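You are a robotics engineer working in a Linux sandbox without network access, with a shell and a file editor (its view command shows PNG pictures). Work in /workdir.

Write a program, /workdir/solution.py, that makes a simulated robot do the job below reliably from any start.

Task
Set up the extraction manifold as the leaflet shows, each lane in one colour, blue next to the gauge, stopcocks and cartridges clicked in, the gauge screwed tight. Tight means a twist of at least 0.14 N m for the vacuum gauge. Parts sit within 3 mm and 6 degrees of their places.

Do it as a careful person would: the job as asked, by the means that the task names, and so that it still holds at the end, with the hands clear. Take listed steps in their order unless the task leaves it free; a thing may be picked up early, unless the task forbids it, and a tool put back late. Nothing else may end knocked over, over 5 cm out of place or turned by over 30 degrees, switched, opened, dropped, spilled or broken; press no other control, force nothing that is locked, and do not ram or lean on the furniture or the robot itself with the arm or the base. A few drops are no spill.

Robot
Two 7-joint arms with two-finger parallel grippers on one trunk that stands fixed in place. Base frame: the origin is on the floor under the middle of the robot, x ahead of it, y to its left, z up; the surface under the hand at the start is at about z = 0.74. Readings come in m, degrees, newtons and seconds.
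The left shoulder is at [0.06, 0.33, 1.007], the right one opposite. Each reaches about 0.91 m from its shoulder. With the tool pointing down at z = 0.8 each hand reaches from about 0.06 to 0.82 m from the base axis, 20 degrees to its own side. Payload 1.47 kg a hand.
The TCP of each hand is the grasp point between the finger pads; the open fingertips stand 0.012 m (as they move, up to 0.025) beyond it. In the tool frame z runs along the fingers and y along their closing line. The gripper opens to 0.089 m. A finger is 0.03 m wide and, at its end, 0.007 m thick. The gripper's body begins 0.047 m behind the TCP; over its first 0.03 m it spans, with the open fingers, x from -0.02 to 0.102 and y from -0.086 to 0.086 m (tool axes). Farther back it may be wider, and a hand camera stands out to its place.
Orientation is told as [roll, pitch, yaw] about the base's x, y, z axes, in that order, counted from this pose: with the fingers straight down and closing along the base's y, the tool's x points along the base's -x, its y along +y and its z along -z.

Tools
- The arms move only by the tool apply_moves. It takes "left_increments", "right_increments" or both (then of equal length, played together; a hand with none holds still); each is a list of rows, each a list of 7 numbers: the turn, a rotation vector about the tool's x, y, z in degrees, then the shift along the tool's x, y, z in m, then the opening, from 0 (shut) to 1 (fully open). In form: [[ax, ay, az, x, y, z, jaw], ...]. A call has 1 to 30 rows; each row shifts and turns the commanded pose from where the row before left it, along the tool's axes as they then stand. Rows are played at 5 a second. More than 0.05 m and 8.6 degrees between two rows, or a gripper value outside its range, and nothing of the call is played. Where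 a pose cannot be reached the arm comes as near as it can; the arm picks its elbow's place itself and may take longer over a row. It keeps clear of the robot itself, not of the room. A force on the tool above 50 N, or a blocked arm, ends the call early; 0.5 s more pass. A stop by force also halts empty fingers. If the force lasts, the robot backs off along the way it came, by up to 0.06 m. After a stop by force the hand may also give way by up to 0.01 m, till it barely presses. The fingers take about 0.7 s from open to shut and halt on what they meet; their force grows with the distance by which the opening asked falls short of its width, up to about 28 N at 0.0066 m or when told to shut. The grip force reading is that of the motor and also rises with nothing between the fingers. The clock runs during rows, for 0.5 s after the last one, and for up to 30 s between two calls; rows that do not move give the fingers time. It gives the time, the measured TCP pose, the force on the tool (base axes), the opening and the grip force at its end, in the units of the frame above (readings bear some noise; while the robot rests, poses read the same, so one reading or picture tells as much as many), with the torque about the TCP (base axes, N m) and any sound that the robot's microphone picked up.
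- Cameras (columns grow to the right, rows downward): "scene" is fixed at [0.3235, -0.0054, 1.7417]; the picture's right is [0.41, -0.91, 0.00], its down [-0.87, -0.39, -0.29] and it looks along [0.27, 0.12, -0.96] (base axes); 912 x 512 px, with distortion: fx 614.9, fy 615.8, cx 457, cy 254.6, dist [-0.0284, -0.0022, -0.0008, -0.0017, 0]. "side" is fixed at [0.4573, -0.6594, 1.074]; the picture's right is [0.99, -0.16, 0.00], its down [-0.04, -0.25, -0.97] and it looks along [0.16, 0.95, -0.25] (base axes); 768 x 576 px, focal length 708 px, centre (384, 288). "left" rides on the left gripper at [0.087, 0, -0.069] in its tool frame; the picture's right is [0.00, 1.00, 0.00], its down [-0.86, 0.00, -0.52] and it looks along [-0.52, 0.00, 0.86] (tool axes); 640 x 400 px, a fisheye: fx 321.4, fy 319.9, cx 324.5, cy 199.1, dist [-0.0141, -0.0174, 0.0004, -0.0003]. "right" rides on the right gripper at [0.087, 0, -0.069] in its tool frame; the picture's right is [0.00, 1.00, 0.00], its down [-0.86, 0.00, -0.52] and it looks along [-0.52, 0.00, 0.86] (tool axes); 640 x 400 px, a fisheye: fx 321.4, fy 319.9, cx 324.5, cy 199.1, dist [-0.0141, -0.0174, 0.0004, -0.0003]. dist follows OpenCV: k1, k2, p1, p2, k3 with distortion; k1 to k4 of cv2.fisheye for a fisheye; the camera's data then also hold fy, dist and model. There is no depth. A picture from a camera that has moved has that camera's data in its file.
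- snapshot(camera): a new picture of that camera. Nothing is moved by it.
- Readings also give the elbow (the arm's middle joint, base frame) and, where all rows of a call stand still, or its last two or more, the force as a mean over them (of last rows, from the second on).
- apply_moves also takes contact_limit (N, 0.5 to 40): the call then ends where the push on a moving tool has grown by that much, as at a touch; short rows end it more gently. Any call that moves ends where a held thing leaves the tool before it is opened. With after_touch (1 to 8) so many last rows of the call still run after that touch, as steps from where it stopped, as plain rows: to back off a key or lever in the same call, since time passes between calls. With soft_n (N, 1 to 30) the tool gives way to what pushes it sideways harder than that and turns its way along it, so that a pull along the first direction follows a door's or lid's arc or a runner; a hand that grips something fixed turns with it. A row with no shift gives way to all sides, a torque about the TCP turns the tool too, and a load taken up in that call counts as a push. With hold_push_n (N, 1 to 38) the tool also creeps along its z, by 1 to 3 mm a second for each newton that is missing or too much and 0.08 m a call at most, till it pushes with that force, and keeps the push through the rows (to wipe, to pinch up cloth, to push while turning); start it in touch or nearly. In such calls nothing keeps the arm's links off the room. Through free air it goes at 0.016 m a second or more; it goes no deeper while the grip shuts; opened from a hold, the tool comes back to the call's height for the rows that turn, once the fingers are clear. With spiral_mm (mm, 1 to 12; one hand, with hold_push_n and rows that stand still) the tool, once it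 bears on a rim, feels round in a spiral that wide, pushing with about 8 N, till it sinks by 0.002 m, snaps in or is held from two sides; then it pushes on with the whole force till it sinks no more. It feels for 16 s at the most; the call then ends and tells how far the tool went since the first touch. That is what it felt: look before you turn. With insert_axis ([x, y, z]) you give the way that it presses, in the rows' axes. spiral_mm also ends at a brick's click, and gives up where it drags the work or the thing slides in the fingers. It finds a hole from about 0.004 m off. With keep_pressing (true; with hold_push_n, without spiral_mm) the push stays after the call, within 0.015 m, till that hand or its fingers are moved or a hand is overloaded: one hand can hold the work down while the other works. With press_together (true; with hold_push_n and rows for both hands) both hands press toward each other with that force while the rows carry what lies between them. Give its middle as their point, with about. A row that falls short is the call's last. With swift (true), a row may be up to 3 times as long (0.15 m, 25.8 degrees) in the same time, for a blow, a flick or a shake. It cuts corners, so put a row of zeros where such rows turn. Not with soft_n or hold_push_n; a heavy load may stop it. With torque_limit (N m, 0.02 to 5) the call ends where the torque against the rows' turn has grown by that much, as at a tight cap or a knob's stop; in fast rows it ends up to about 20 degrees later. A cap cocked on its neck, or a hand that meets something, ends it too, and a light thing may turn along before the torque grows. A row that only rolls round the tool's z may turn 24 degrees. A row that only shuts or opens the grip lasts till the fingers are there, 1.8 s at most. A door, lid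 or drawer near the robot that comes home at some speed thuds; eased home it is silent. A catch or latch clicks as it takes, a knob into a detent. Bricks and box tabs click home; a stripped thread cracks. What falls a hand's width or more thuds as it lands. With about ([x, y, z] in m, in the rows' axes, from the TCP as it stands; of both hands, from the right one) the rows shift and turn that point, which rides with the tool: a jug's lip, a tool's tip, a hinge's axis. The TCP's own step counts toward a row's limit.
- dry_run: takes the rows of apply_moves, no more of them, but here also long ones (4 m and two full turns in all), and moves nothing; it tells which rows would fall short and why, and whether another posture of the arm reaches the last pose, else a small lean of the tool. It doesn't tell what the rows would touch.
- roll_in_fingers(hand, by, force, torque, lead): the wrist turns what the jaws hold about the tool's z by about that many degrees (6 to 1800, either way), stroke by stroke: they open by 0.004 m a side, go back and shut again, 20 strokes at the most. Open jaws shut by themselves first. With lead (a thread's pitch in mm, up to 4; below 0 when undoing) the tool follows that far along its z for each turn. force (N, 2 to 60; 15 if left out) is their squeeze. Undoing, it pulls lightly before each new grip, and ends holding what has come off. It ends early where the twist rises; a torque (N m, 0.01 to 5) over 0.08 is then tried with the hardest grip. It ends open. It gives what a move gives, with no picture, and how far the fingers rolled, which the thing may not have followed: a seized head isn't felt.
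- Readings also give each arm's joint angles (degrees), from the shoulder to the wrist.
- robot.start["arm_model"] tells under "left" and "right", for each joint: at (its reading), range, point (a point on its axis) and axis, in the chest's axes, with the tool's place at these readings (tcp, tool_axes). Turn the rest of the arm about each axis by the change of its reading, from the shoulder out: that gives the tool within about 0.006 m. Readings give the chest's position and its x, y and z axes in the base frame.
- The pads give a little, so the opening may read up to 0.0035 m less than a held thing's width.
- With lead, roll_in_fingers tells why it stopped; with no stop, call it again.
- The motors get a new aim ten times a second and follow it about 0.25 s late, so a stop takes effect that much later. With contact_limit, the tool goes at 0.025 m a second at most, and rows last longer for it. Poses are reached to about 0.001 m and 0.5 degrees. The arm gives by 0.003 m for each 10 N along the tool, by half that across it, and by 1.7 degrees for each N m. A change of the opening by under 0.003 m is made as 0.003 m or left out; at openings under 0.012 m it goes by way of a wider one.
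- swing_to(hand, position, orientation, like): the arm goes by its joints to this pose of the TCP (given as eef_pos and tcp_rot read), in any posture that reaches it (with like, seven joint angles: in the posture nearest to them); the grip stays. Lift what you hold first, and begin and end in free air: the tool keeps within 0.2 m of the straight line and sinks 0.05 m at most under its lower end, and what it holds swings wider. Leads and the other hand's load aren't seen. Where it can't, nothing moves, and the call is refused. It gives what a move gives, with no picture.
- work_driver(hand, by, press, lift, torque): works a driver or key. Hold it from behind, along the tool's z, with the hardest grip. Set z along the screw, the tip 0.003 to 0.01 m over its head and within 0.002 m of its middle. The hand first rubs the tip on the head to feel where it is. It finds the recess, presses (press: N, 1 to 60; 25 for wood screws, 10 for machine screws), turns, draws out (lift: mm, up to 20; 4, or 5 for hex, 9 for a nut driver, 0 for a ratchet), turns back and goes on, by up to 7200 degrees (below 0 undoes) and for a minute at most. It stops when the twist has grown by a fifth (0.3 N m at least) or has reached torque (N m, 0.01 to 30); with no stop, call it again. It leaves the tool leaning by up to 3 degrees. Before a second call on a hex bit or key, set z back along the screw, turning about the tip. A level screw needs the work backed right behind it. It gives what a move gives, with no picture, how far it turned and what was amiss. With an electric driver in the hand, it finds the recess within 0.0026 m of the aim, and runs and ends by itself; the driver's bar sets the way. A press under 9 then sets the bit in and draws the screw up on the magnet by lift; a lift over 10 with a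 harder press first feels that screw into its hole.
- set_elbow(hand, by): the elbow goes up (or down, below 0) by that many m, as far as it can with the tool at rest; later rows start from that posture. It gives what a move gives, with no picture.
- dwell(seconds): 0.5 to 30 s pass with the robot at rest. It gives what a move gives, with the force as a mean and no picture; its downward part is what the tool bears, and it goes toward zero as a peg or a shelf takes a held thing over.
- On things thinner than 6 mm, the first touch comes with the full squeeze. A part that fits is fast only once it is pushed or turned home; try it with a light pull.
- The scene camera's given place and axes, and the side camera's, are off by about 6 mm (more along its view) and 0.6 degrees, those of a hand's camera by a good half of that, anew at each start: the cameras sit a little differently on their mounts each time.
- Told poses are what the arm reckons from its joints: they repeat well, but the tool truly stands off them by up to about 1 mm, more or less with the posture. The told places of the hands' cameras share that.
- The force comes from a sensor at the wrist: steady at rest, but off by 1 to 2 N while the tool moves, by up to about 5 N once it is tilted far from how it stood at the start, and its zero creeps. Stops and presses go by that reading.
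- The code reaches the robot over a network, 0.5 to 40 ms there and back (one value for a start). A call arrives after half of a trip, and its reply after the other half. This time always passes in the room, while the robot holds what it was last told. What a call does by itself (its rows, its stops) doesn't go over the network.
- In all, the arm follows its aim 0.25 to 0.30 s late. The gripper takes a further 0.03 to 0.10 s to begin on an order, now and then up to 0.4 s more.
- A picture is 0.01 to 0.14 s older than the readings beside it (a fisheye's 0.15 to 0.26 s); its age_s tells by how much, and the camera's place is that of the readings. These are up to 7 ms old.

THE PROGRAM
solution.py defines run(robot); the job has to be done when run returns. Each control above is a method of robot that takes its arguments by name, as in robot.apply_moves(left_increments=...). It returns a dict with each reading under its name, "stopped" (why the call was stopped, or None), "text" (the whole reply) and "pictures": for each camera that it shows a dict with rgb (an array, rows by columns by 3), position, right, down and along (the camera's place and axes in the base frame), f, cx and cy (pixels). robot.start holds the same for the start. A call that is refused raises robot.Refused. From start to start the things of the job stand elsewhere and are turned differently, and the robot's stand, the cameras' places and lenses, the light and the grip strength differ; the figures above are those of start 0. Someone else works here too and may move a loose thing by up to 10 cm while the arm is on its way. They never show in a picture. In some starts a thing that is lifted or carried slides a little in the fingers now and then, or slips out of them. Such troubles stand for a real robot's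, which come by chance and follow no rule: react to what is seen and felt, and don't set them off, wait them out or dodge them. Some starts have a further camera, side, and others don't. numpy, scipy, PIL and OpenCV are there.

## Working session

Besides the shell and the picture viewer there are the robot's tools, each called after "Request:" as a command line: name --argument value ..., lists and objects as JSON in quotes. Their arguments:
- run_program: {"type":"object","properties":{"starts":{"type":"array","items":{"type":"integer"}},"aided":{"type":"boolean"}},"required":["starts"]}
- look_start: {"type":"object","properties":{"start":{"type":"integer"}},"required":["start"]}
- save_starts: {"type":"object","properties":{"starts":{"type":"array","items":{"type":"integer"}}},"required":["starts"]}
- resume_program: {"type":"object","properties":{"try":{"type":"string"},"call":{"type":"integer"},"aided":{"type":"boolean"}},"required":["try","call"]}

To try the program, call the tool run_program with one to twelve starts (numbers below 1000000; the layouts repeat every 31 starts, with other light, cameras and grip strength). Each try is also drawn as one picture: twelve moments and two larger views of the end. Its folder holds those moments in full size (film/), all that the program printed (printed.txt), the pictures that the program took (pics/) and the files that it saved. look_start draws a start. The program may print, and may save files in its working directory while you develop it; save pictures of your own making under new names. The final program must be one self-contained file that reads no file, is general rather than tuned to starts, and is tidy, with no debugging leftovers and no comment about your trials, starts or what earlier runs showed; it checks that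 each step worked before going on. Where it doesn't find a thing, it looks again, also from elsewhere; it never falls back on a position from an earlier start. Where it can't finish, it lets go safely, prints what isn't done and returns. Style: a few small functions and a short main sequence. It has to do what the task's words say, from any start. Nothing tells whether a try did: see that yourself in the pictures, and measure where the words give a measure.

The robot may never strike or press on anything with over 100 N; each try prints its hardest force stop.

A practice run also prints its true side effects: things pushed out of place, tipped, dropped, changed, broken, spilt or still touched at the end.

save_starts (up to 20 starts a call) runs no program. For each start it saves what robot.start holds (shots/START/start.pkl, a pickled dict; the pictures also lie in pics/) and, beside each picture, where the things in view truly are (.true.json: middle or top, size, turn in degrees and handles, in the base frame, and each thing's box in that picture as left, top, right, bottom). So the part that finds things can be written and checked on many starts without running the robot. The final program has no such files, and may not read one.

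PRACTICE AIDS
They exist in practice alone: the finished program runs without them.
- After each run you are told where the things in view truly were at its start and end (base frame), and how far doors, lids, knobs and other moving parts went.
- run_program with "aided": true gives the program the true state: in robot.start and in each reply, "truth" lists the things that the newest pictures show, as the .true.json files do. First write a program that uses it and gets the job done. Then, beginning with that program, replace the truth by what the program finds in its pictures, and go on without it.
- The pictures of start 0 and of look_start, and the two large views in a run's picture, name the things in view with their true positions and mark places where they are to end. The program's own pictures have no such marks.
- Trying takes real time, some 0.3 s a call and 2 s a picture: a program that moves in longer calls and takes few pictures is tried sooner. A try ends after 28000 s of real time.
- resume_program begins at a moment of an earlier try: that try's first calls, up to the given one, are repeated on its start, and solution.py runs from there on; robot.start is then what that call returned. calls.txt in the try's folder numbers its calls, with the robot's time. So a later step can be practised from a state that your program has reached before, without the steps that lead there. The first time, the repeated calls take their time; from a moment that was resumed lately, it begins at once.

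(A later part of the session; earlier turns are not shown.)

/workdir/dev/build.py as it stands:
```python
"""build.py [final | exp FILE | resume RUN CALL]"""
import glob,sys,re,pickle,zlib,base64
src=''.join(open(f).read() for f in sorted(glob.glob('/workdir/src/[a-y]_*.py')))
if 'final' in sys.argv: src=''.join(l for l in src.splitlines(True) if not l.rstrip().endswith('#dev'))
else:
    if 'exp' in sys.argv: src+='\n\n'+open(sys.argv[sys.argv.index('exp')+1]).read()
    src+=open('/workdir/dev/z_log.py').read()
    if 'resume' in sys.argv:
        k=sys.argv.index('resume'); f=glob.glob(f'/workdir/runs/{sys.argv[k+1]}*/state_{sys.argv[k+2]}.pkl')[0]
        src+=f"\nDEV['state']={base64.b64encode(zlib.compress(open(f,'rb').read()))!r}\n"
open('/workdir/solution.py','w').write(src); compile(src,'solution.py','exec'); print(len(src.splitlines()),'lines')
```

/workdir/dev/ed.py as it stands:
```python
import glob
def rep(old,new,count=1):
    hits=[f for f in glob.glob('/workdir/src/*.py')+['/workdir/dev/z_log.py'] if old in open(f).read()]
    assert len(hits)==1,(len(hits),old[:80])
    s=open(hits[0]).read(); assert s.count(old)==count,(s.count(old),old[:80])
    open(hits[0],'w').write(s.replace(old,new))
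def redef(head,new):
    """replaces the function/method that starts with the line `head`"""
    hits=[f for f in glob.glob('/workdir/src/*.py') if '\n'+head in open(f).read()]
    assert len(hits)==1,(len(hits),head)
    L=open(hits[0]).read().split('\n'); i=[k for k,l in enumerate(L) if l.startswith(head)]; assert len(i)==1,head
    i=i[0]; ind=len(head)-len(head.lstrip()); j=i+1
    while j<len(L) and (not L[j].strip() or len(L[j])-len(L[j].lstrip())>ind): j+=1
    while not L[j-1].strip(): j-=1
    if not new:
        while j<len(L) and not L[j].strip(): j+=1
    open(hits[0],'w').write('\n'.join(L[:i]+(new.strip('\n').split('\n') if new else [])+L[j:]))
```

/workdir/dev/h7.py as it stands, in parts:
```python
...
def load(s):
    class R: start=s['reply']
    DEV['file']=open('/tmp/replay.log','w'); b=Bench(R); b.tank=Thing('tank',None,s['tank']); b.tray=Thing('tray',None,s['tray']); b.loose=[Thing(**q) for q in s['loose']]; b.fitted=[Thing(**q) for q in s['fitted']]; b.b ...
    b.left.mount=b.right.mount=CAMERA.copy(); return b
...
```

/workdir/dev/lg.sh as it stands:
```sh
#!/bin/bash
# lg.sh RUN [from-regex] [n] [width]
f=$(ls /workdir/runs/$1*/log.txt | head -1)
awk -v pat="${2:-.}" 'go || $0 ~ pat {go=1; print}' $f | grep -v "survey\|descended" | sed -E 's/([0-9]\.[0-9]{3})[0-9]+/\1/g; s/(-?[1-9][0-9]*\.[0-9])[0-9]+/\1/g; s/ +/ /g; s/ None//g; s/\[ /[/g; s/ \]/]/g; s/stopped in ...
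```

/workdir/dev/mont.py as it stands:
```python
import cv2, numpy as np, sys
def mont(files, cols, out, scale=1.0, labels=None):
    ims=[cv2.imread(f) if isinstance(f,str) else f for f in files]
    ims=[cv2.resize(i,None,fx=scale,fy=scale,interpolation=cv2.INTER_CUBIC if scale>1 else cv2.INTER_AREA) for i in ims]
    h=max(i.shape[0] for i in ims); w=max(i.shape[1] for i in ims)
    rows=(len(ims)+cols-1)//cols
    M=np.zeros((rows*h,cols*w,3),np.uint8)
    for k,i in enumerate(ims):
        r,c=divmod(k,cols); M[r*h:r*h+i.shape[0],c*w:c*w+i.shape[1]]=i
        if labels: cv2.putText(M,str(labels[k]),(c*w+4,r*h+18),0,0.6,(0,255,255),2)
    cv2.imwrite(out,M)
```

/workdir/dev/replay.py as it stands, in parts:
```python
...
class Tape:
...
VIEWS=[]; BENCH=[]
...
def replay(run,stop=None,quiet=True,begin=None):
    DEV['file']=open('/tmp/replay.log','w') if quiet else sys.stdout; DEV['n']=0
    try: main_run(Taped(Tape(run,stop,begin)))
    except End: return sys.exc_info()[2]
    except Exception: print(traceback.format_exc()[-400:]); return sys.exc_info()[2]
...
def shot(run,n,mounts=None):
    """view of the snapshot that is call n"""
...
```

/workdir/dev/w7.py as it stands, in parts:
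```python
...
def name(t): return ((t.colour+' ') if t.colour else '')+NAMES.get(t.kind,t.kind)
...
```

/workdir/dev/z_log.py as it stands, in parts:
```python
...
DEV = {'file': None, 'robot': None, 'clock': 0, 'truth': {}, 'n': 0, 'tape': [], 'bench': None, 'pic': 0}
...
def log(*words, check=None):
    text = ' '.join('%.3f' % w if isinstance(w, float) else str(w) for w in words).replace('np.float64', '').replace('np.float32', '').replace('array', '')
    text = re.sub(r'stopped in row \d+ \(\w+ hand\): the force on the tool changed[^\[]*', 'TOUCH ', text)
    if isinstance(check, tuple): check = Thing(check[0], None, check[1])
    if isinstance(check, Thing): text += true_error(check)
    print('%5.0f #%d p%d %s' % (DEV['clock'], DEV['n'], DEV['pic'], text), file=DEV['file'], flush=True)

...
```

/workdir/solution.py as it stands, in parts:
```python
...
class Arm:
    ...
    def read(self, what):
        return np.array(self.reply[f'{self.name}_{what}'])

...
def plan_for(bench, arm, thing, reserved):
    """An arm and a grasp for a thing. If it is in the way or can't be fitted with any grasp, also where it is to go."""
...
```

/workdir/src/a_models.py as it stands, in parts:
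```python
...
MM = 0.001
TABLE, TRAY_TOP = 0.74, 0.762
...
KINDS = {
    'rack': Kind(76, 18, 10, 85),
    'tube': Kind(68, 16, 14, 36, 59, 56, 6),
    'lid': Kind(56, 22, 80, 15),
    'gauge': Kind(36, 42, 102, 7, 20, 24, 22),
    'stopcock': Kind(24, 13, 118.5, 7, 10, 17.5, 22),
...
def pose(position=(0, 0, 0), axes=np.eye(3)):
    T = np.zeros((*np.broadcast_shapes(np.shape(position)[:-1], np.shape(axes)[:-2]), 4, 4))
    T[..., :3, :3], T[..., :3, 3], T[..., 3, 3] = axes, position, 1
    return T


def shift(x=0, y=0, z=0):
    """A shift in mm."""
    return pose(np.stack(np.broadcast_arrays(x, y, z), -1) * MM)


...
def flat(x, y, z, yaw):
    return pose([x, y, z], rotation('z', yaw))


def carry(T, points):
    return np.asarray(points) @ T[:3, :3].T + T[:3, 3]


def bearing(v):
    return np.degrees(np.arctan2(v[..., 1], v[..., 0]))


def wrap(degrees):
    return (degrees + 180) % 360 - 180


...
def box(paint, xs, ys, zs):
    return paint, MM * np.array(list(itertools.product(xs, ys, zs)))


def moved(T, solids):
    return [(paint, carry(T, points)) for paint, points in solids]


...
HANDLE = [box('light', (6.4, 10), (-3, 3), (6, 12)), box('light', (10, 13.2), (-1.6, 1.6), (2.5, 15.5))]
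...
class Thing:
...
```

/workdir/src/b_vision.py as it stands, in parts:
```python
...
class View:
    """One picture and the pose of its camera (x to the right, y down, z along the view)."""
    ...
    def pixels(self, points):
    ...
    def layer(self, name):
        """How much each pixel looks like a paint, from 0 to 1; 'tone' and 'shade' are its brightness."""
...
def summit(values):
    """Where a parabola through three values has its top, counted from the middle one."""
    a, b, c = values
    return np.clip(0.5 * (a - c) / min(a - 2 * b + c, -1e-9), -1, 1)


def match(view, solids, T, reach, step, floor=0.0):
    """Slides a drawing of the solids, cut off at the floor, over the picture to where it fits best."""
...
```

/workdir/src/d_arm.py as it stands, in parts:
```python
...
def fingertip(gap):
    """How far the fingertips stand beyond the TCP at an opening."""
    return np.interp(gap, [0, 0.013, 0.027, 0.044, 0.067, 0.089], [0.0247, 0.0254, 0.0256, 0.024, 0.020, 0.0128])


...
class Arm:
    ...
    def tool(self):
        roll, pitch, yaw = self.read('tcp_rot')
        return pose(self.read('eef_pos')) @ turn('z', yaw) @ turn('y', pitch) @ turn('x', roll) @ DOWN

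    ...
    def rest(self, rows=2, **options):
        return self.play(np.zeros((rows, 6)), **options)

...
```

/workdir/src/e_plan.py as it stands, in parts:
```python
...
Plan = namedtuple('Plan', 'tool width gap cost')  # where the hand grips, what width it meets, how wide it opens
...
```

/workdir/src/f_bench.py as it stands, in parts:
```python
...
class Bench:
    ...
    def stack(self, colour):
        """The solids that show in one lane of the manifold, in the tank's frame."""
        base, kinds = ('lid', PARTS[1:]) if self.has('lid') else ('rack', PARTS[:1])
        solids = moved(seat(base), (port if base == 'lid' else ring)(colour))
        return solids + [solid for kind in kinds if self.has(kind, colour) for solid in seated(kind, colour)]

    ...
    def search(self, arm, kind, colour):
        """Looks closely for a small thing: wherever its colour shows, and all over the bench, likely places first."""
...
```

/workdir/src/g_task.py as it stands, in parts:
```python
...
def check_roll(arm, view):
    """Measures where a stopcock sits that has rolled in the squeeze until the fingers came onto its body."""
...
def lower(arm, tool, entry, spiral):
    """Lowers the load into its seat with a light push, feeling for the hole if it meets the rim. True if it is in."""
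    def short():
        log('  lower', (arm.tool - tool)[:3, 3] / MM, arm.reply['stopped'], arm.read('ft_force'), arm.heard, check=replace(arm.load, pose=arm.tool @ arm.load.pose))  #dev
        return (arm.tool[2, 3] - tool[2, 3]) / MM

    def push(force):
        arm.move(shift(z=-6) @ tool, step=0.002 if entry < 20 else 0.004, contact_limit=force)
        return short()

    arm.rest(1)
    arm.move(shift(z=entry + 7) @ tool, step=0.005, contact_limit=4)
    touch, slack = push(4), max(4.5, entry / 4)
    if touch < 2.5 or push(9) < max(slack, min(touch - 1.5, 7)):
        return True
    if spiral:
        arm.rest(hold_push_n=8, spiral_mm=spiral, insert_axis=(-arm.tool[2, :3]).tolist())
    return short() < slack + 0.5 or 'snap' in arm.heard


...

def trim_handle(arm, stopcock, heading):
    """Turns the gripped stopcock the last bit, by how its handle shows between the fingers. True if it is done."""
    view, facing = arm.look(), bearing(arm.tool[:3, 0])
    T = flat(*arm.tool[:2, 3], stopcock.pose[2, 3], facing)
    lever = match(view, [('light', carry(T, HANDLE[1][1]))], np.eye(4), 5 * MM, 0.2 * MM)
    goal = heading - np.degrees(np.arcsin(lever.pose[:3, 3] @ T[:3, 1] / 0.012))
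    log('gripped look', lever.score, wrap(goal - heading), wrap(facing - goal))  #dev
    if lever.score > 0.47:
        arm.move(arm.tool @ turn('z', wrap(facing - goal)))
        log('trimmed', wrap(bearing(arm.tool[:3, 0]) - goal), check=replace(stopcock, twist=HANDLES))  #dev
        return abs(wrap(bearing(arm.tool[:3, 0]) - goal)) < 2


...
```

View /workdir/view/a.png

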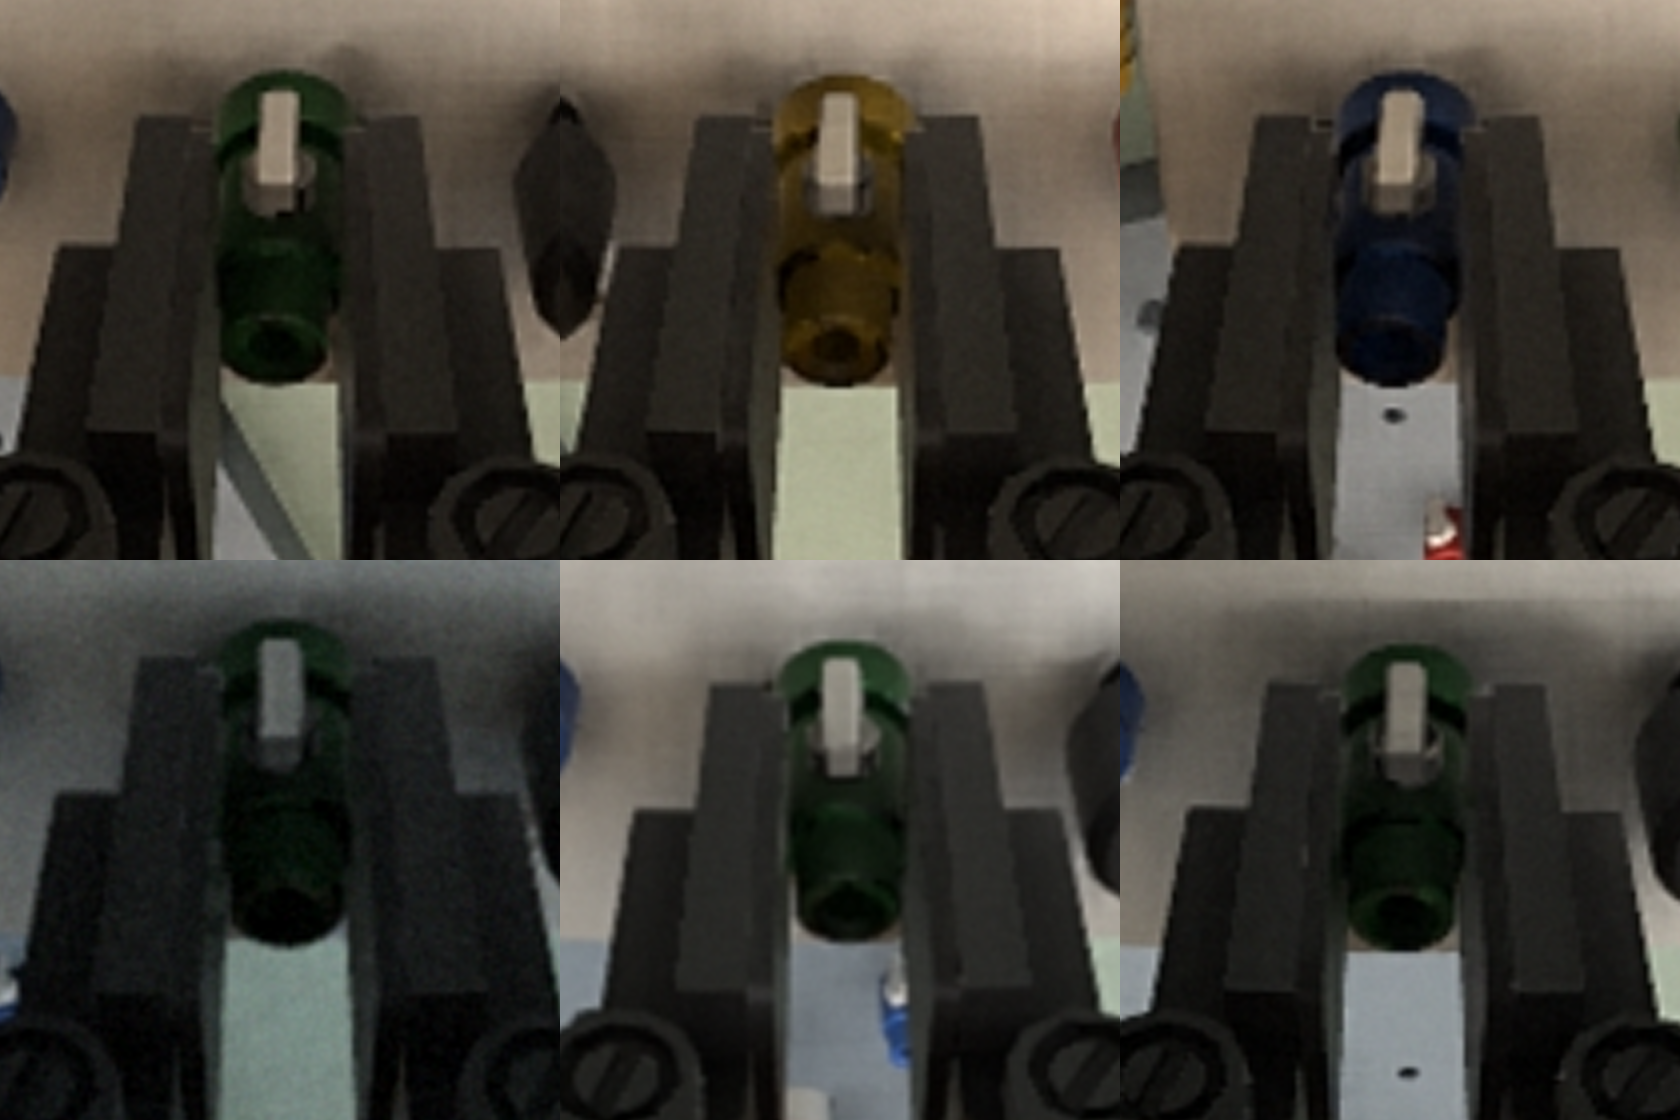

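```bash
cd /workdir/dev; cat > q3.py <<'EOF'
from replay import *
data=[x for x in pickle.load(open('gripped.pkl','rb')) if x['skew']!=180]
print(len(data),sorted({x['run'] for x in data}))
for d in sorted(glob.glob('/workdir/runs/039*')+glob.glob('/workdir/runs/040*')):
    run=os.path.basename(d); colour=None
    for l in open(d+'/log.txt'):
        if '===== the' in l: colour=l.split('===== the ')[1].split()[0]
        if 'gripped look' in l:
            n=int(l.split('#')[1].split()[0]); v=shot(run,n); VIEWS.clear()
            score=float(l.split('gripped look')[1].split()[0])
            if score>0.47 and colour+' stopcock' in v.truth: data.append(dict(run=run,pic=v.picture,camera=v.camera,tool=v.tool,truth=v.truth,colour=colour,skew=0))
pickle.dump(data,open('gripped2.pkl','wb')); print(len(data))
EOF
timeout 570 python3 q3.py
```

```text
44 ['038_start121', '038_start122', '038_start123', '038_start124', '038_start125', '038_start126', '038_start127', '038_start128']
108
```

```bash
cd /workdir/dev; cat > q4.py <<'EOF'
from replay import *
data=pickle.load(open('gripped2.pkl','rb'))
out=[]
for x in data:
    v=View(x['pic'],x['camera']); VIEWS.clear(); tool=x['tool']; t=x['truth'][x['colour']+' stopcock']
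    T=flat(*tool[:2,3],TABLE+(KINDS['stopcock'].seat)*MM,bearing(tool[:3,0]))
    m=match(v,[('light',carry(T,HANDLE[1][1]))],np.eye(4),5*MM,0.2*MM); l=m.pose[:3,3]@T[:3,1]
    true=wrap(t['yaw']-90-bearing(tool[:3,0]))
    row=[int(x['run'][-3:]),np.degrees(np.arcsin(l/0.012))-true]
    F=tool@shift(z=fingertip(0.013)/MM)
    tips=moved(F,[box('body',(-15,15),(-13.5,13.5),(-12,0))])
    f=match(v,tips,np.eye(4),2*MM,0.2*MM); fy=f.pose[:3,3]@T[:3,1]
    row+=[np.degrees(np.arcsin((l-fy)/0.012))-true]
    # mirror symmetry of the fingers
    xs,ys=np.meshgrid(np.arange(-10,14.1,0.25),np.arange(-25,25.01,0.1))
    for P in (np.stack([15+0*xs,ys,-xs-12],-1),np.stack([15+0*xs,ys,-xs*0.5-7],-1)):
        uv=v.pixels(carry(F,P*MM)).astype(np.float32)
        im=cv2.remap(v.layer('tone'),uv,None,cv2.INTER_LINEAR); g=np.diff(cv2.GaussianBlur(im,(0,0),2),axis=0); yy=ys[:-1,0]+0.05
        g[np.abs(yy)<10]=0
        c=[np.sum(-g*np.roll(g[::-1],s,0)) for s in range(-40,41)]; k=1+np.argmax(c[1:-1]); fy=(k-40+summit(c[k-1:k+2]))*0.05*MM*np.sign(F[:3,1]@T[:3,1])
        row+=[np.degrees(np.arcsin((l-fy)/0.012))-true]
    out.append(row+[fy/MM])
R=np.array(out)
for r in np.unique(R[:,0]): print(r,R[R[:,0]==r][:,1:].mean(0).round(1),R[R[:,0]==r][:,1:].std(0).round(1))
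print(R[:,1:].mean(0),R[:,1:].std(0),np.abs(R[:,1:]).max(0))
EOF
timeout 570 python3 q4.py
```

```text
121.0 [ 0.2  0.8 -0.1  0.3 -0. ] [1.  0.9 0.9 1.  0. ]
122.0 [-1.1  2.1 -0.3  0.7 -0.4] [1.1 1.1 1.3 1.1 0. ]
123.0 [-1.1 -0.3 -0.6 -0.6 -0.1] [1.1 1.4 0.8 0.9 0.2]
124.0 [-0.7 -0.9 -0.3 -0.5 -0. ] [0.7 0.6 0.7 0.5 0.1]
125.0 [ 1.  -0.5 -0.6 -0.3  0.3] [0.4 0.6 0.4 0.3 0. ]
126.0 [-0.2  1.   0.6  0.7 -0.2] [0.8 0.6 0.6 0.6 0.1]
127.0 [-1.7  0.4 -0.8 -0.4 -0.3] [1.1 0.7 0.2 0.7 0.2]
128.0 [ 0.6 -0.4  1.1  0.4  0.1] [0.9 1.  0.9 0.9 0. ]
129.0 [-1.3  0.5  0.   0.  -0.3] [0.4 0.7 0.4 0.4 0. ]
130.0 [ 1.  -1.   1.2 -0.2  0.2] [0.9 0.5 1.  0.3 0.1]
131.0 [-0.2 -2.3 -0.2 -0.8  0.1] [0.7 0.3 0.8 0.7 0. ]
132.0 [ 0.3 -0.6  0.6 -0.1  0.1] [0.4 0.1 0.5 0.3 0. ]
133.0 [-0.6 -0.4 -0.1 -0.4 -0.1] [1.  0.5 0.3 0.3 0.2]
134.0 [-0.3  0.2  0.2  0.1 -0.1] [0.7 0.5 0.6 0.7 0. ]
135.0 [-1.1  0.7 -0.8 -0.2 -0.2] [0.7 1.1 0.7 0.7 0. ]
136.0 [ 1.2 -0.5  0.4  0.   0.3] [0.5 0.6 0.4 0.5 0. ]
137.0 [-1.   0.  -0.1 -0.1 -0.2] [0.5 0.7 0.5 0.5 0. ]
138.0 [ 2.8 -1.1 -0.3 -0.8  0.8] [0.7 0.8 0.7 0.6 0. ]
139.0 [-0.7  0.8 -0.   0.1 -0.2] [0.8 1.  0.8 0.8 0. ]
140.0 [-1.6  0.8 -0.1  0.1 -0.4] [0.5 0.4 0.4 0.4 0. ]
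141.0 [-0.7  1.7 -0.   0.6 -0.3] [0.2 0.5 0.3 0.3 0. ]
142.0 [-0.9  0.3 -0.3 -0.1 -0.2] [0.5 0.6 0.5 0.4 0. ]
143.0 [-1.8 -0.5 -0.7 -0.6 -0.2] [0.6 0.9 0.6 0.7 0.1]
158.0 [-0.3 -0.5  0.1 -0.1 -0. ] [0.7 0.6 1.  0.6 0.1]
[-0.321  0.033 -0.003 -0.059 -0.055] [1.272 1.226 0.896 0.793 0.249] [3.538 4.096 2.545 2.462 0.774]
```

```bash
cd /workdir/dev; cat > q4.py <<'EOF'
from replay import *
data=pickle.load(open('gripped2.pkl','rb'))
def offset(tool,view,z0,z1,inner,outer=20):
    y, z = np.meshgrid(np.linspace(-outer, outer, 20*outer+1), np.arange(z0, z1))
    where = view.pixels(carry(tool, np.stack([15 + 0 * y, y, z], -1) * MM)).astype(np.float32)
    slope = np.gradient(cv2.remap(view.layer('tone'), where, None, cv2.INTER_LINEAR).mean(0)) * (np.abs(y[0]) > inner)
    return y[0, np.argmin(np.convolve(slope, slope, 'same'))] / 2 * MM
out=[]
for x in data:
    v=View(x['pic'],x['camera']); VIEWS.clear(); tool=x['tool']; t=x['truth'][x['colour']+' stopcock']
    T=flat(*tool[:2,3],TABLE+(KINDS['stopcock'].seat)*MM,bearing(tool[:3,0]))
    m=match(v,[('light',carry(T,HANDLE[1][1]))],np.eye(4),5*MM,0.2*MM); l=m.pose[:3,3]@T[:3,1]
    true=wrap(t['yaw']-90-bearing(tool[:3,0]))
    row=[int(x['run'][-3:]),np.degrees(np.arcsin(l/0.012))-true]
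    for a in ((12,24,10),(16,24,10),(6,24,10),(14,24,11,17),(18,24,11,17)):
        fy=offset(tool,v,*a)*np.sign(tool[:3,1]@T[:3,1])
        row+=[np.degrees(np.arcsin(np.clip((l-fy)/0.012,-1,1)))-true]
    out.append(row+[fy/MM])
R=np.array(out)
print(R[:,1:].mean(0),R[:,1:].std(0),np.abs(R[:,1:]).max(0),sep='\n')
EOF
timeout 570 python3 q4.py
```

```text
[-0.321 -0.035 -0.059 -0.004 -0.039 -0.066 -0.053]
[1.272 0.83  0.813 0.826 0.811 0.806 0.245]
[3.538 2.51  2.271 2.51  2.271 2.271 0.75 ]
```

```bash
cd /workdir/dev; cat > e9.py <<'EOF'
from ed import *
rep('''def trim_handle(arm, stopcock, heading):''','''def midline(arm, view):
    """Where along the tool's y the picture shows the middle of the fingertips, found by their mirror symmetry."""
    y, z = np.meshgrid(np.linspace(-20, 20, 401), np.arange(16, 24))
    where = view.pixels(carry(arm.tool, np.stack([15 + 0 * y, y, z], -1) * MM)).astype(np.float32)
    slope = np.gradient(cv2.remap(view.layer('tone'), where, None, cv2.INTER_LINEAR).mean(0)) * (np.abs(y[0]) > 10)
    return np.clip(y[0, np.argmin(np.convolve(slope, slope, 'same'))] / 2, -1.2, 1.2) * MM


def trim_handle(arm, stopcock, heading):''')
rep('''    goal = heading - np.degrees(np.arcsin(lever.pose[:3, 3] @ T[:3, 1] / 0.012))
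    log('gripped look', lever.score,''','''    goal = heading + np.degrees(np.arcsin((lever.pose[:3, 3] @ arm.tool[:3, 1] - midline(arm, view)) / 0.012))
    log('gripped look', lever.score, midline(arm, view) / MM,''')
EOF
python3 e9.py; cat > q5.py <<'EOF'
import glob,re,os
from collections import defaultdict
rows=[]
for d in sorted(glob.glob('/workdir/runs/03[3-9]*')+glob.glob('/workdir/runs/04*')):
    if not os.path.exists(d+'/log.txt'): continue
    cur=[];name=None; tilt=None
    for l in open(d+'/log.txt'):
        if '=====' in l: name=l.split('=====')[1].strip(); cur=[]
        if ' lifted ' in l: tilt='L' if re.search(r'tilt (8|9|10|11)\d',l) else 'U'
        if '  lower' in l:
            v=re.search(r'lower \[([^\]]*)\]',l).group(1).split(); cur.append(float(v[2]))
        if cur and ('FITTED' in l or 'TROUBLE' in l):
            rows.append((name.split()[-1],tilt,tuple(cur),'ok' if 'FITTED' in l else l.split('TROUBLE')[1].strip()[:50],os.path.basename(d))); cur=[]
for kind in ('cartridge',):
  for tilt in 'UL':
    R=[r for r in rows if r[0]==kind and r[1]==tilt]
    print(kind,tilt,len(R),'simple ok',sum(len(r[2])<=2 and r[3]=='ok' for r in R))
    print(' touch',sorted(round(r[2][0],1) for r in R if len(r[2])<=2 and r[3]=='ok')[::6])
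    print(' 2nd',sorted(round(r[2][1],1) for r in R if len(r[2])==2 and r[3]=='ok')[::-1][:14])
    for r in R:
        if len(r[2])>2 or r[3]!='ok': print('  ',r[2:])
EOF
python3 q5.py
```

```text
cartridge U 94 simple ok 91
 touch [4.3, 4.6, 4.6, 4.7, 4.8, 4.8, 4.8, 4.9, 4.9, 4.9, 5.0, 5.0, 5.1, 5.1, 5.3, 5.5]
 2nd [3.3, 2.8, 2.7, 2.7, 2.7, 2.6, 2.6, 2.6, 2.6, 2.6, 2.5, 2.5, 2.5, 2.5]
   ((5.202, 5.102, 5.102, 4.699, 4.099), 'the red cartridge does not hold fast', '037_start117')
   ((5.602, 5.602, 1.902), 'ok', '039_start129')
   ((5.3, 4.9, 4.9), 'the blue cartridge does not hold fast', '040_start140')
cartridge L 88 simple ok 85
 touch [3.8, 4.1, 4.4, 4.6, 4.8, 5.0, 5.2, 5.3, 5.4, 5.8, 5.8, 6.1, 6.4, 7.1, 8.3]
 2nd [5.5, 5.0, 4.7, 4.6, 4.3, 4.2, 4.2, 4.1, 4.1, 4.0, 4.0, 3.9, 3.9, 3.9]
   ((5.831, 5.831, 2.631), 'ok', '037_start113')
   ((6.116, 5.116, 0.516), 'ok', '039_start133')
   ((-5.358,), 'the blue cartridge does not hold fast', '040_start140')
```

```bash
cd /workdir/dev; sed -i "s/for kind in ('cartridge',):/for kind in ('lid','rack','gauge','stopcock','tube'):/" q5.py; python3 q5.py | cut -c1-200
```

```text
lid U 46 simple ok 46
 touch [-0.9, -0.5, -0.4, -0.3, -0.1, 0.3, 2.9, 8.9]
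 2nd [0.1, -0.0, -0.1, -0.1, -0.2, -0.3, -0.3, -0.4, -0.7, -0.9]
lid L 0 simple ok 0
 touch []
 2nd []
rack U 46 simple ok 46
 touch [-3.5, -0.1, -0.1, 0.0, 0.1, 0.2, 0.3, 0.4]
 2nd []
rack L 0 simple ok 0
 touch []
 2nd []
gauge U 45 simple ok 44
 touch [0.4, 0.9, 0.9, 1.0, 1.2, 1.9, 7.0, 8.9]
 2nd [3.8, 3.6, 2.5, 2.1, 1.2, 1.1, 1.0, 1.0, 1.0, 1.0, 0.9]
   ((5.1, 5.1, 4.6), 'ok', '040_start136')
gauge L 0 simple ok 0
 touch []
 2nd []
stopcock U 147 simple ok 125
 touch [-0.1, 0.4, 0.5, 0.7, 0.8, 0.8, 0.9, 0.9, 1.0, 1.1, 1.1, 1.5, 4.1, 4.2, 4.4, 4.5, 4.6, 4.7, 4.9, 5.1, 5.4]
 2nd [4.5, 4.5, 4.5, 4.4, 4.4, 4.3, 4.2, 4.2, 4.2, 4.2, 4.2, 4.1, 4.1, 4.1]
   ((4.902, 4.702, -0.398), 'ok', '033_start107')
   ((4.3, 4.6, -1.0), 'ok', '033_start111')
   ((5.0, 4.8, 0.7), 'ok', '033_start94')
   ((4.901, 4.701, -1.099), 'ok', '033_start94')
   ((5.062, 5.362, 0.262), 'the blue stopcock does not stand in its port', '036_start109')
   ((7.148, 7.148, 0.048), 'the blue stopcock does not stand in its port', '037_start114')
   ((6.2, 6.0, 0.3), 'ok', '037_start115')
   ((6.282, 6.082, -1.518), 'ok', '037_start116')
   ((5.9, 4.8, -0.5), 'ok', '037_start117')
   ((5.274, 4.574, 0.474), 'ok', '037_start117')
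   ((5.7, 5.1, 0.7), 'ok', '038_start121')
   ((5.7, 5.8, 0.1), 'ok', '038_start121')
   ((5.2, 5.2, -0.5), 'ok', '038_start123')
   ((4.8, 4.6, -0.4), 'ok', '038_start124')
   ((4.901, 4.701, 1.701), 'ok', '038_start126')
   ((4.798, 4.698, -0.202), 'ok', '039_start129')
   ((4.801, 4.501, -0.399), 'ok', '039_start132')
   ((4.9, 4.8, -0.3), 'ok', '040_start137')
   ((4.702, 4.502, 0.302), 'ok', '040_start140')
   ((10.5, 10.2, 2.7), 'ok', '040_start141')
   ((4.899, 5.099, 0.999), 'ok', '040_start142')
   ((4.635, 4.535, -1.065), 'ok', '040_start142')
stopcock L 35 simple ok 30
 touch [-0.4, 0.6, 1.1, 4.0, 4.8]
 2nd [4.0, 3.7, 2.7, 2.5, 1.4, 1.1, 0.9, 0.9, 0.7, 0.7, 0.7, 0.6, 0.4]
   ((6.213, 6.113, -0.187), 'ok', '036_start100')
   ((7.737, 7.637, 1.237), 'ok', '036_start106')
   ((5.089, 5.089, -2.011), 'the yellow stopcock does not stand in its port', '039_start130')
   ((6.577, 6.677, 0.577), 'ok', '039_start134')
   ((7.231, 7.131, 2.231), 'ok', '039_start158')
tube U 184 simple ok 184
 touch [-2.7, -0.5, -0.4, -0.3, -0.3, -0.3, -0.2, -0.2, -0.2, -0.2, -0.1, -0.1, -0.1, -0.1, -0.1, -0.1, 0.0, 0.0, 0.0, 0.0, -0.0, 0.0, 0.0, 0.1, 0.1, 0.1, 0.1, 0.2, 0.2, 0.2, 0.4]
 2nd [0.2, 0.2]
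tube L 0 simple ok 0
 touch []
 2nd []
```

```bash
cd /workdir/dev; cat > e9.py <<'EOF'
from ed import *
rep('''    touch, slack = push(4), max(4.5, entry / 4)
''','''    touch, slack = push(4), max(4.5 if spiral else 3.6, entry / 4)
''')
rep('''        arm.rest(hold_push_n=8, spiral_mm=spiral, insert_axis=(-arm.tool[2, :3]).tolist())
    return short() < slack + 0.5 or 'snap' in arm.heard
''','''        arm.rest(hold_push_n=8, spiral_mm=spiral, insert_axis=(-arm.tool[2, :3]).tolist())
        return short() < slack + 0.5 or 'snap' in arm.heard
''')
EOF
python3 e9.py; cd ..; python3 dev/build.py; for s in 136 137 138 139 141 142 143; do dev/lg.sh 040_start$s . 3000 150 | grep -E "rolled|TROUBLE|search|make room" | sed "s/^/$s /" | head -12; done
```

```text
1746 lines
136  367 #183 p31 text: ['fingers rolled: 720.0', 'strokes: 6']
136  405 #184 p31 text: ['fingers rolled: 345.0', 'strokes: 5', 'stopped: twist at wrist rose to torque asked for']
136  582 #308 p50 make room red stopcock inf 42.0 (([-0. , 0.036, 0.]),) 11 [err [0.5 -1. 0.9]]
136  617 #326 p54 make room red stopcock 31.2 28.1 ('cartridge', 'red') 10 [err [0.2 -1.4 0.9]]
137  356 #196 p32 text: ['fingers rolled: 720.0', 'strokes: 5']
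137  394 #197 p32 text: ['fingers rolled: 342.0', 'strokes: 5', 'stopped: twist at wrist rose to torque asked for']
137  455 #243 p39 make room yellow stopcock 34.0 34.0 12 [err [0.6 -0.3 0.9]]
137  572 #311 p47 make room blue stopcock 32.7 12.1 (([-0. , -0.02, 0.]),) 13 [err [0.1 6.2 -2.1]]
137  612 #326 p50 make room blue stopcock 31.6 16.5 (([0.014, -0.014, 0.]),) 9 [err [0.2 0. 0.9]]
137  777 #431 p65 make room blue cartridge 31.8 14.8 (([-0.02, -0. , 0.]),) 8 [err [-0.3 0.1 0.5] tilt 89]
137  804 #446 p68 make room blue cartridge 32.6 13.9 (([-0.02, -0. , 0.]),) 8 [err [-1.4 -0.5 0.5] tilt 89]
138  369 #198 p32 text: ['fingers rolled: 720.0', 'strokes: 5']
138  408 #199 p32 text: ['fingers rolled: 337.0', 'strokes: 4', 'stopped: twist at wrist rose to torque asked for']
138  612 #351 p54 TROUBLE blue cartridge slipped out of fingers 
139  370 #200 p32 text: ['fingers rolled: 720.0', 'strokes: 6']
139  409 #201 p32 text: ['fingers rolled: 342.0', 'strokes: 5', 'stopped: twist at wrist rose to torque asked for']
139  416 #208 p34 make room green stopcock 31.8 20.3 (([-0.014, -0.014, 0.]),) 16 [err [0.5 0.1 0.9]]
139  457 #225 p38 make room green stopcock 32.1 32.1 13 [err [-6.5 0.8 0.9]]
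139  552 #278 p45 make room yellow stopcock 30.3 30.3 9 [err [0. 0.3 0.9]]
139  771 #429 p64 TROUBLE fingers missed blue cartridge 
139  790 #445 p68 make room blue cartridge 29.8 29.8 11 [err [0.8 -0.2 0.5] tilt 88]
139  865 #489 p74 search [0.65 -0.22 0.762] green cartridge 0.65 [err [0.5 -0.1 0.]]
139  937 #540 p81 make room red cartridge 32.9 14.3 (([-0. , 0.02, 0.]),) 9 [err [0.7 -0.1 0.5] tilt 88]
139  961 #553 p84 make room red cartridge 30.2 12.4 (([0.013, 0.015, 0.]),) 9 [err [1.9 0.4 0.5] tilt 88]
141  372 #198 p32 text: ['fingers rolled: 720.0', 'strokes: 6']
141  411 #199 p32 text: ['fingers rolled: 337.0', 'strokes: 5', 'stopped: twist at wrist rose to torque asked for']
141  420 #206 p34 make room green stopcock 30.7 30.7 19 [err [-0. -0.3 0.9]]
141  522 #270 p42 make room yellow stopcock 33.9 33.9 17 [err [0.5 0.8 0.9]]
142  383 #202 p33 text: ['fingers rolled: 720.0', 'strokes: 6']
142  421 #203 p33 text: ['fingers rolled: 332.0', 'strokes: 5', 'stopped: twist at wrist rose to torque asked for']
142  488 #248 p40 make room yellow stopcock 35.0 35.0 14 [err [-0.4 0.2 0.9]]
142  628 #325 p51 make room blue stopcock 29.9 12.4 (([-0.014, -0.015, 0.]),) 14 [err [0.1 -0.6 0.9]]
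142  739 #392 p61 make room red stopcock 28.8 28.8 13 [err [-0.2 0.1 0.9]]
142  838 #456 p69 make room blue cartridge 31.8 15.2 (([-0.014, 0.014, 0.]),) 7 [err [-0.3 -0.1 0.5] tilt 88]
143  303 #189 p31 TROUBLE gauge slipped out of fingers 
143  335 #208 p36 search [0.516 -0.041 0.762] gauge 0.45 [err [1.3 2.1 0.]]
143  339 #211 p37 search [0.493 -0.044 0.762] gauge 0.52 [err [1.2 1.3 0.]]
143  428 #237 p39 text: ['fingers rolled: 720.0', 'strokes: 5']
143  465 #238 p39 text: ['fingers rolled: 342.0', 'strokes: 4', 'stopped: twist at wrist rose to torque asked for']
143  521 #281 p46 make room yellow stopcock 33.5 33.5 18 [err [1.4 0.3 0.9]]
143  686 #385 p59 make room red stopcock 48.9 40.5 (([-0.001, 0.02 , 0.]),) 14 [err [1.4 -0.3 0.9]]
143  728 #404 p63 make room red stopcock 33.0 33.0 12 [err [1.4 0. 0.9]]
143  842 #470 p71 make room blue cartridge 31.4 31.4 13 [err [1.6 0.1 0.5] tilt 88]
```

```bash
cd /workdir/dev; cat > q6.py <<'EOF'
from replay import *
import replay as R
out=pickle.load(open('/tmp/s1.pkl','rb'))
for run,n,colour,aside,pw,rows in out:
    if aside or rows[-1][0]>0.0185 or rows[-1][2] is None: continue
    t=Tape(run); k=[i+1+t.base for i,x in enumerate(t.tape) if x[0]=='snapshot' and i+1+t.base>n][0]
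    v=shot(run,k); VIEWS.clear(); c,rel=rows[-1][1],rows[-1][2]
    sign=-np.sign(c[0]); truez=c[2]-3.35*np.cos(np.radians(rel))
    base=pose(np.array([-sign*17.5,3.3,18.9])*MM,np.array([[0,0,1],[0,-sign,0],[sign,0,0]]).T)
    class A: pass
    a=A(); a.tool=v.tool; a.load=Thing('stopcock',colour,base,twist=80); a.taken=Plan(None,0.02,0,0)
    DEV['file']=open('/tmp/replay.log','w'); DEV['truth']={}
    check_roll(a,v); print(run,round(rows[-1][0],4),(a.load.pose[:3,3]/MM).round(1),round(truez,1),a.taken.width)
EOF
timeout 570 python3 q6.py
```

```text
030_start85 0.0128 [-17.5   0.   18.9] 18.6 0.013
030_start86 0.0128 [-17.5   0.   19.9] 18.1 0.013
031_start80 0.012 [17.5  0.  25.9] 25.5 0.013
031_start80 0.0129 [-17.5   0.   17.9] 17.5 0.013
033_start104 0.0128 [-17.5   0.   17.9] 18.9 0.013
036_start100 0.0163 [17.5  0.  15.9] 19.6 0.013
037_start114 0.0129 [-17.5   0.   18.9] 18.5 0.013
037_start114 0.0125 [-17.5   0.   14.9] 14.8 0.013
037_start116 0.0129 [-17.5   0.   20.9] 20.0 0.013
037_start117 0.0129 [17.5  0.  16.9] 18.1 0.013
039_start130 0.0126 [-17.5   0.   12.9] 11.5 0.013
039_start134 0.0129 [-17.5   0.   19.9] 19.8 0.013
039_start135 0.0128 [17.5  0.  17.9] 17.8 0.013
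```

```bash
cd /workdir; cat dev/build.py; python3 dev/build.py final; wc solution.py; grep -n -i -E "log\(|#dev|DEV|truth|checkpoint|traceback|open\(|pickle|start [0-9]|trial|debug" solution.py; awk 'length>120' solution.py | wc -l; python3 -m pyflakes solution.py 2>&1 | head; python3 - <<'EOF'
import ast,builtins,re
src=open('/workdir/solution.py').read(); tree=ast.parse(src)
top={}
for n in tree.body:
    if isinstance(n,(ast.FunctionDef,ast.ClassDef)): top[n.name]=n
names=[n.id for n in ast.walk(tree) if isinstance(n,ast.Name) and isinstance(n.ctx,ast.Load)]
print('unused top:',[k for k in top if k not in names])
for f in ast.walk(tree):
    if isinstance(f,ast.FunctionDef):
        st={n.id for n in ast.walk(f) if isinstance(n,ast.Name) and isinstance(n.ctx,ast.Store)}
        ld={n.id for n in ast.walk(f) if isinstance(n,ast.Name) and isinstance(n.ctx,ast.Load)}
        if st-ld-{'_'}: print('unused local',f.name,st-ld)
print(sorted([(f.end_lineno-f.lineno+1,f.name) for f in ast.walk(tree) if isinstance(f,ast.FunctionDef)])[-6:])
import symtable
def walk(t):
    for s in t.get_symbols():
        if s.is_global() and s.is_referenced() and s.get_name() not in G and not hasattr(builtins,s.get_name()): print('undefined',s.get_name(),t.get_name())
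    for c in t.get_children(): walk(c)
T=symtable.symtable(src,'s','exec'); G={s.get_name() for s in T.get_symbols() if s.is_assigned() or s.is_imported() or s.is_namespace()}; walk(T)
EOF
```

```text
"""build.py [final | exp FILE | resume RUN CALL]"""
import glob,sys,re,pickle,zlib,base64
src=''.join(open(f).read() for f in sorted(glob.glob('/workdir/src/[a-y]_*.py')))
if 'final' in sys.argv: src=''.join(l for l in src.splitlines(True) if not l.rstrip().endswith('#dev'))
else:
    if 'exp' in sys.argv: src+='\n\n'+open(sys.argv[sys.argv.index('exp')+1]).read()
    src+=open('/workdir/dev/z_log.py').read()
    if 'resume' in sys.argv:
        k=sys.argv.index('resume'); f=glob.glob(f'/workdir/runs/{sys.argv[k+1]}*/state_{sys.argv[k+2]}.pkl')[0]
        src+=f"\nDEV['state']={base64.b64encode(zlib.compress(open(f,'rb').read()))!r}\n"
open('/workdir/solution.py','w').write(src); compile(src,'solution.py','exec'); print(len(src.splitlines()),'lines')
1636 lines
 1636 10821 83198 solution.py
228:                layer = np.log(self.rgb.mean(-1) + 8) / 0.3
230:                layer = np.log(self.rgb.min(-1) + 8) / 10
1183:        trial = copy.copy(bench)
1184:        trial.tray, trial.loose = tray, others
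1186:        return plan_for(trial, arm, thing, reserved)[1].cost + 2 * REGRASP * may_lean
0
python3.13: No module named pyflakes
unused top: ['run']
[(27, 'bring_near'), (27, 'layer'), (29, 'tank_route'), (31, 'grasps'), (32, 'pick'), (33, 'make_room')]
```

```bash
cd /workdir/dev; cat > e9.py <<'EOF'
from ed import *
rep('''        trial = copy.copy(bench)
        trial.tray, trial.loose = tray, others
''','''        imagined = copy.copy(bench)
        imagined.tray, imagined.loose = tray, others
''')
rep('plan_for(trial, arm','plan_for(imagined, arm')
EOF
python3 e9.py; cd ..; python3 dev/build.py final; cp solution.py backup/final_2010.py; cp -r src backup/src_2010
```

```text
1636 lines
```

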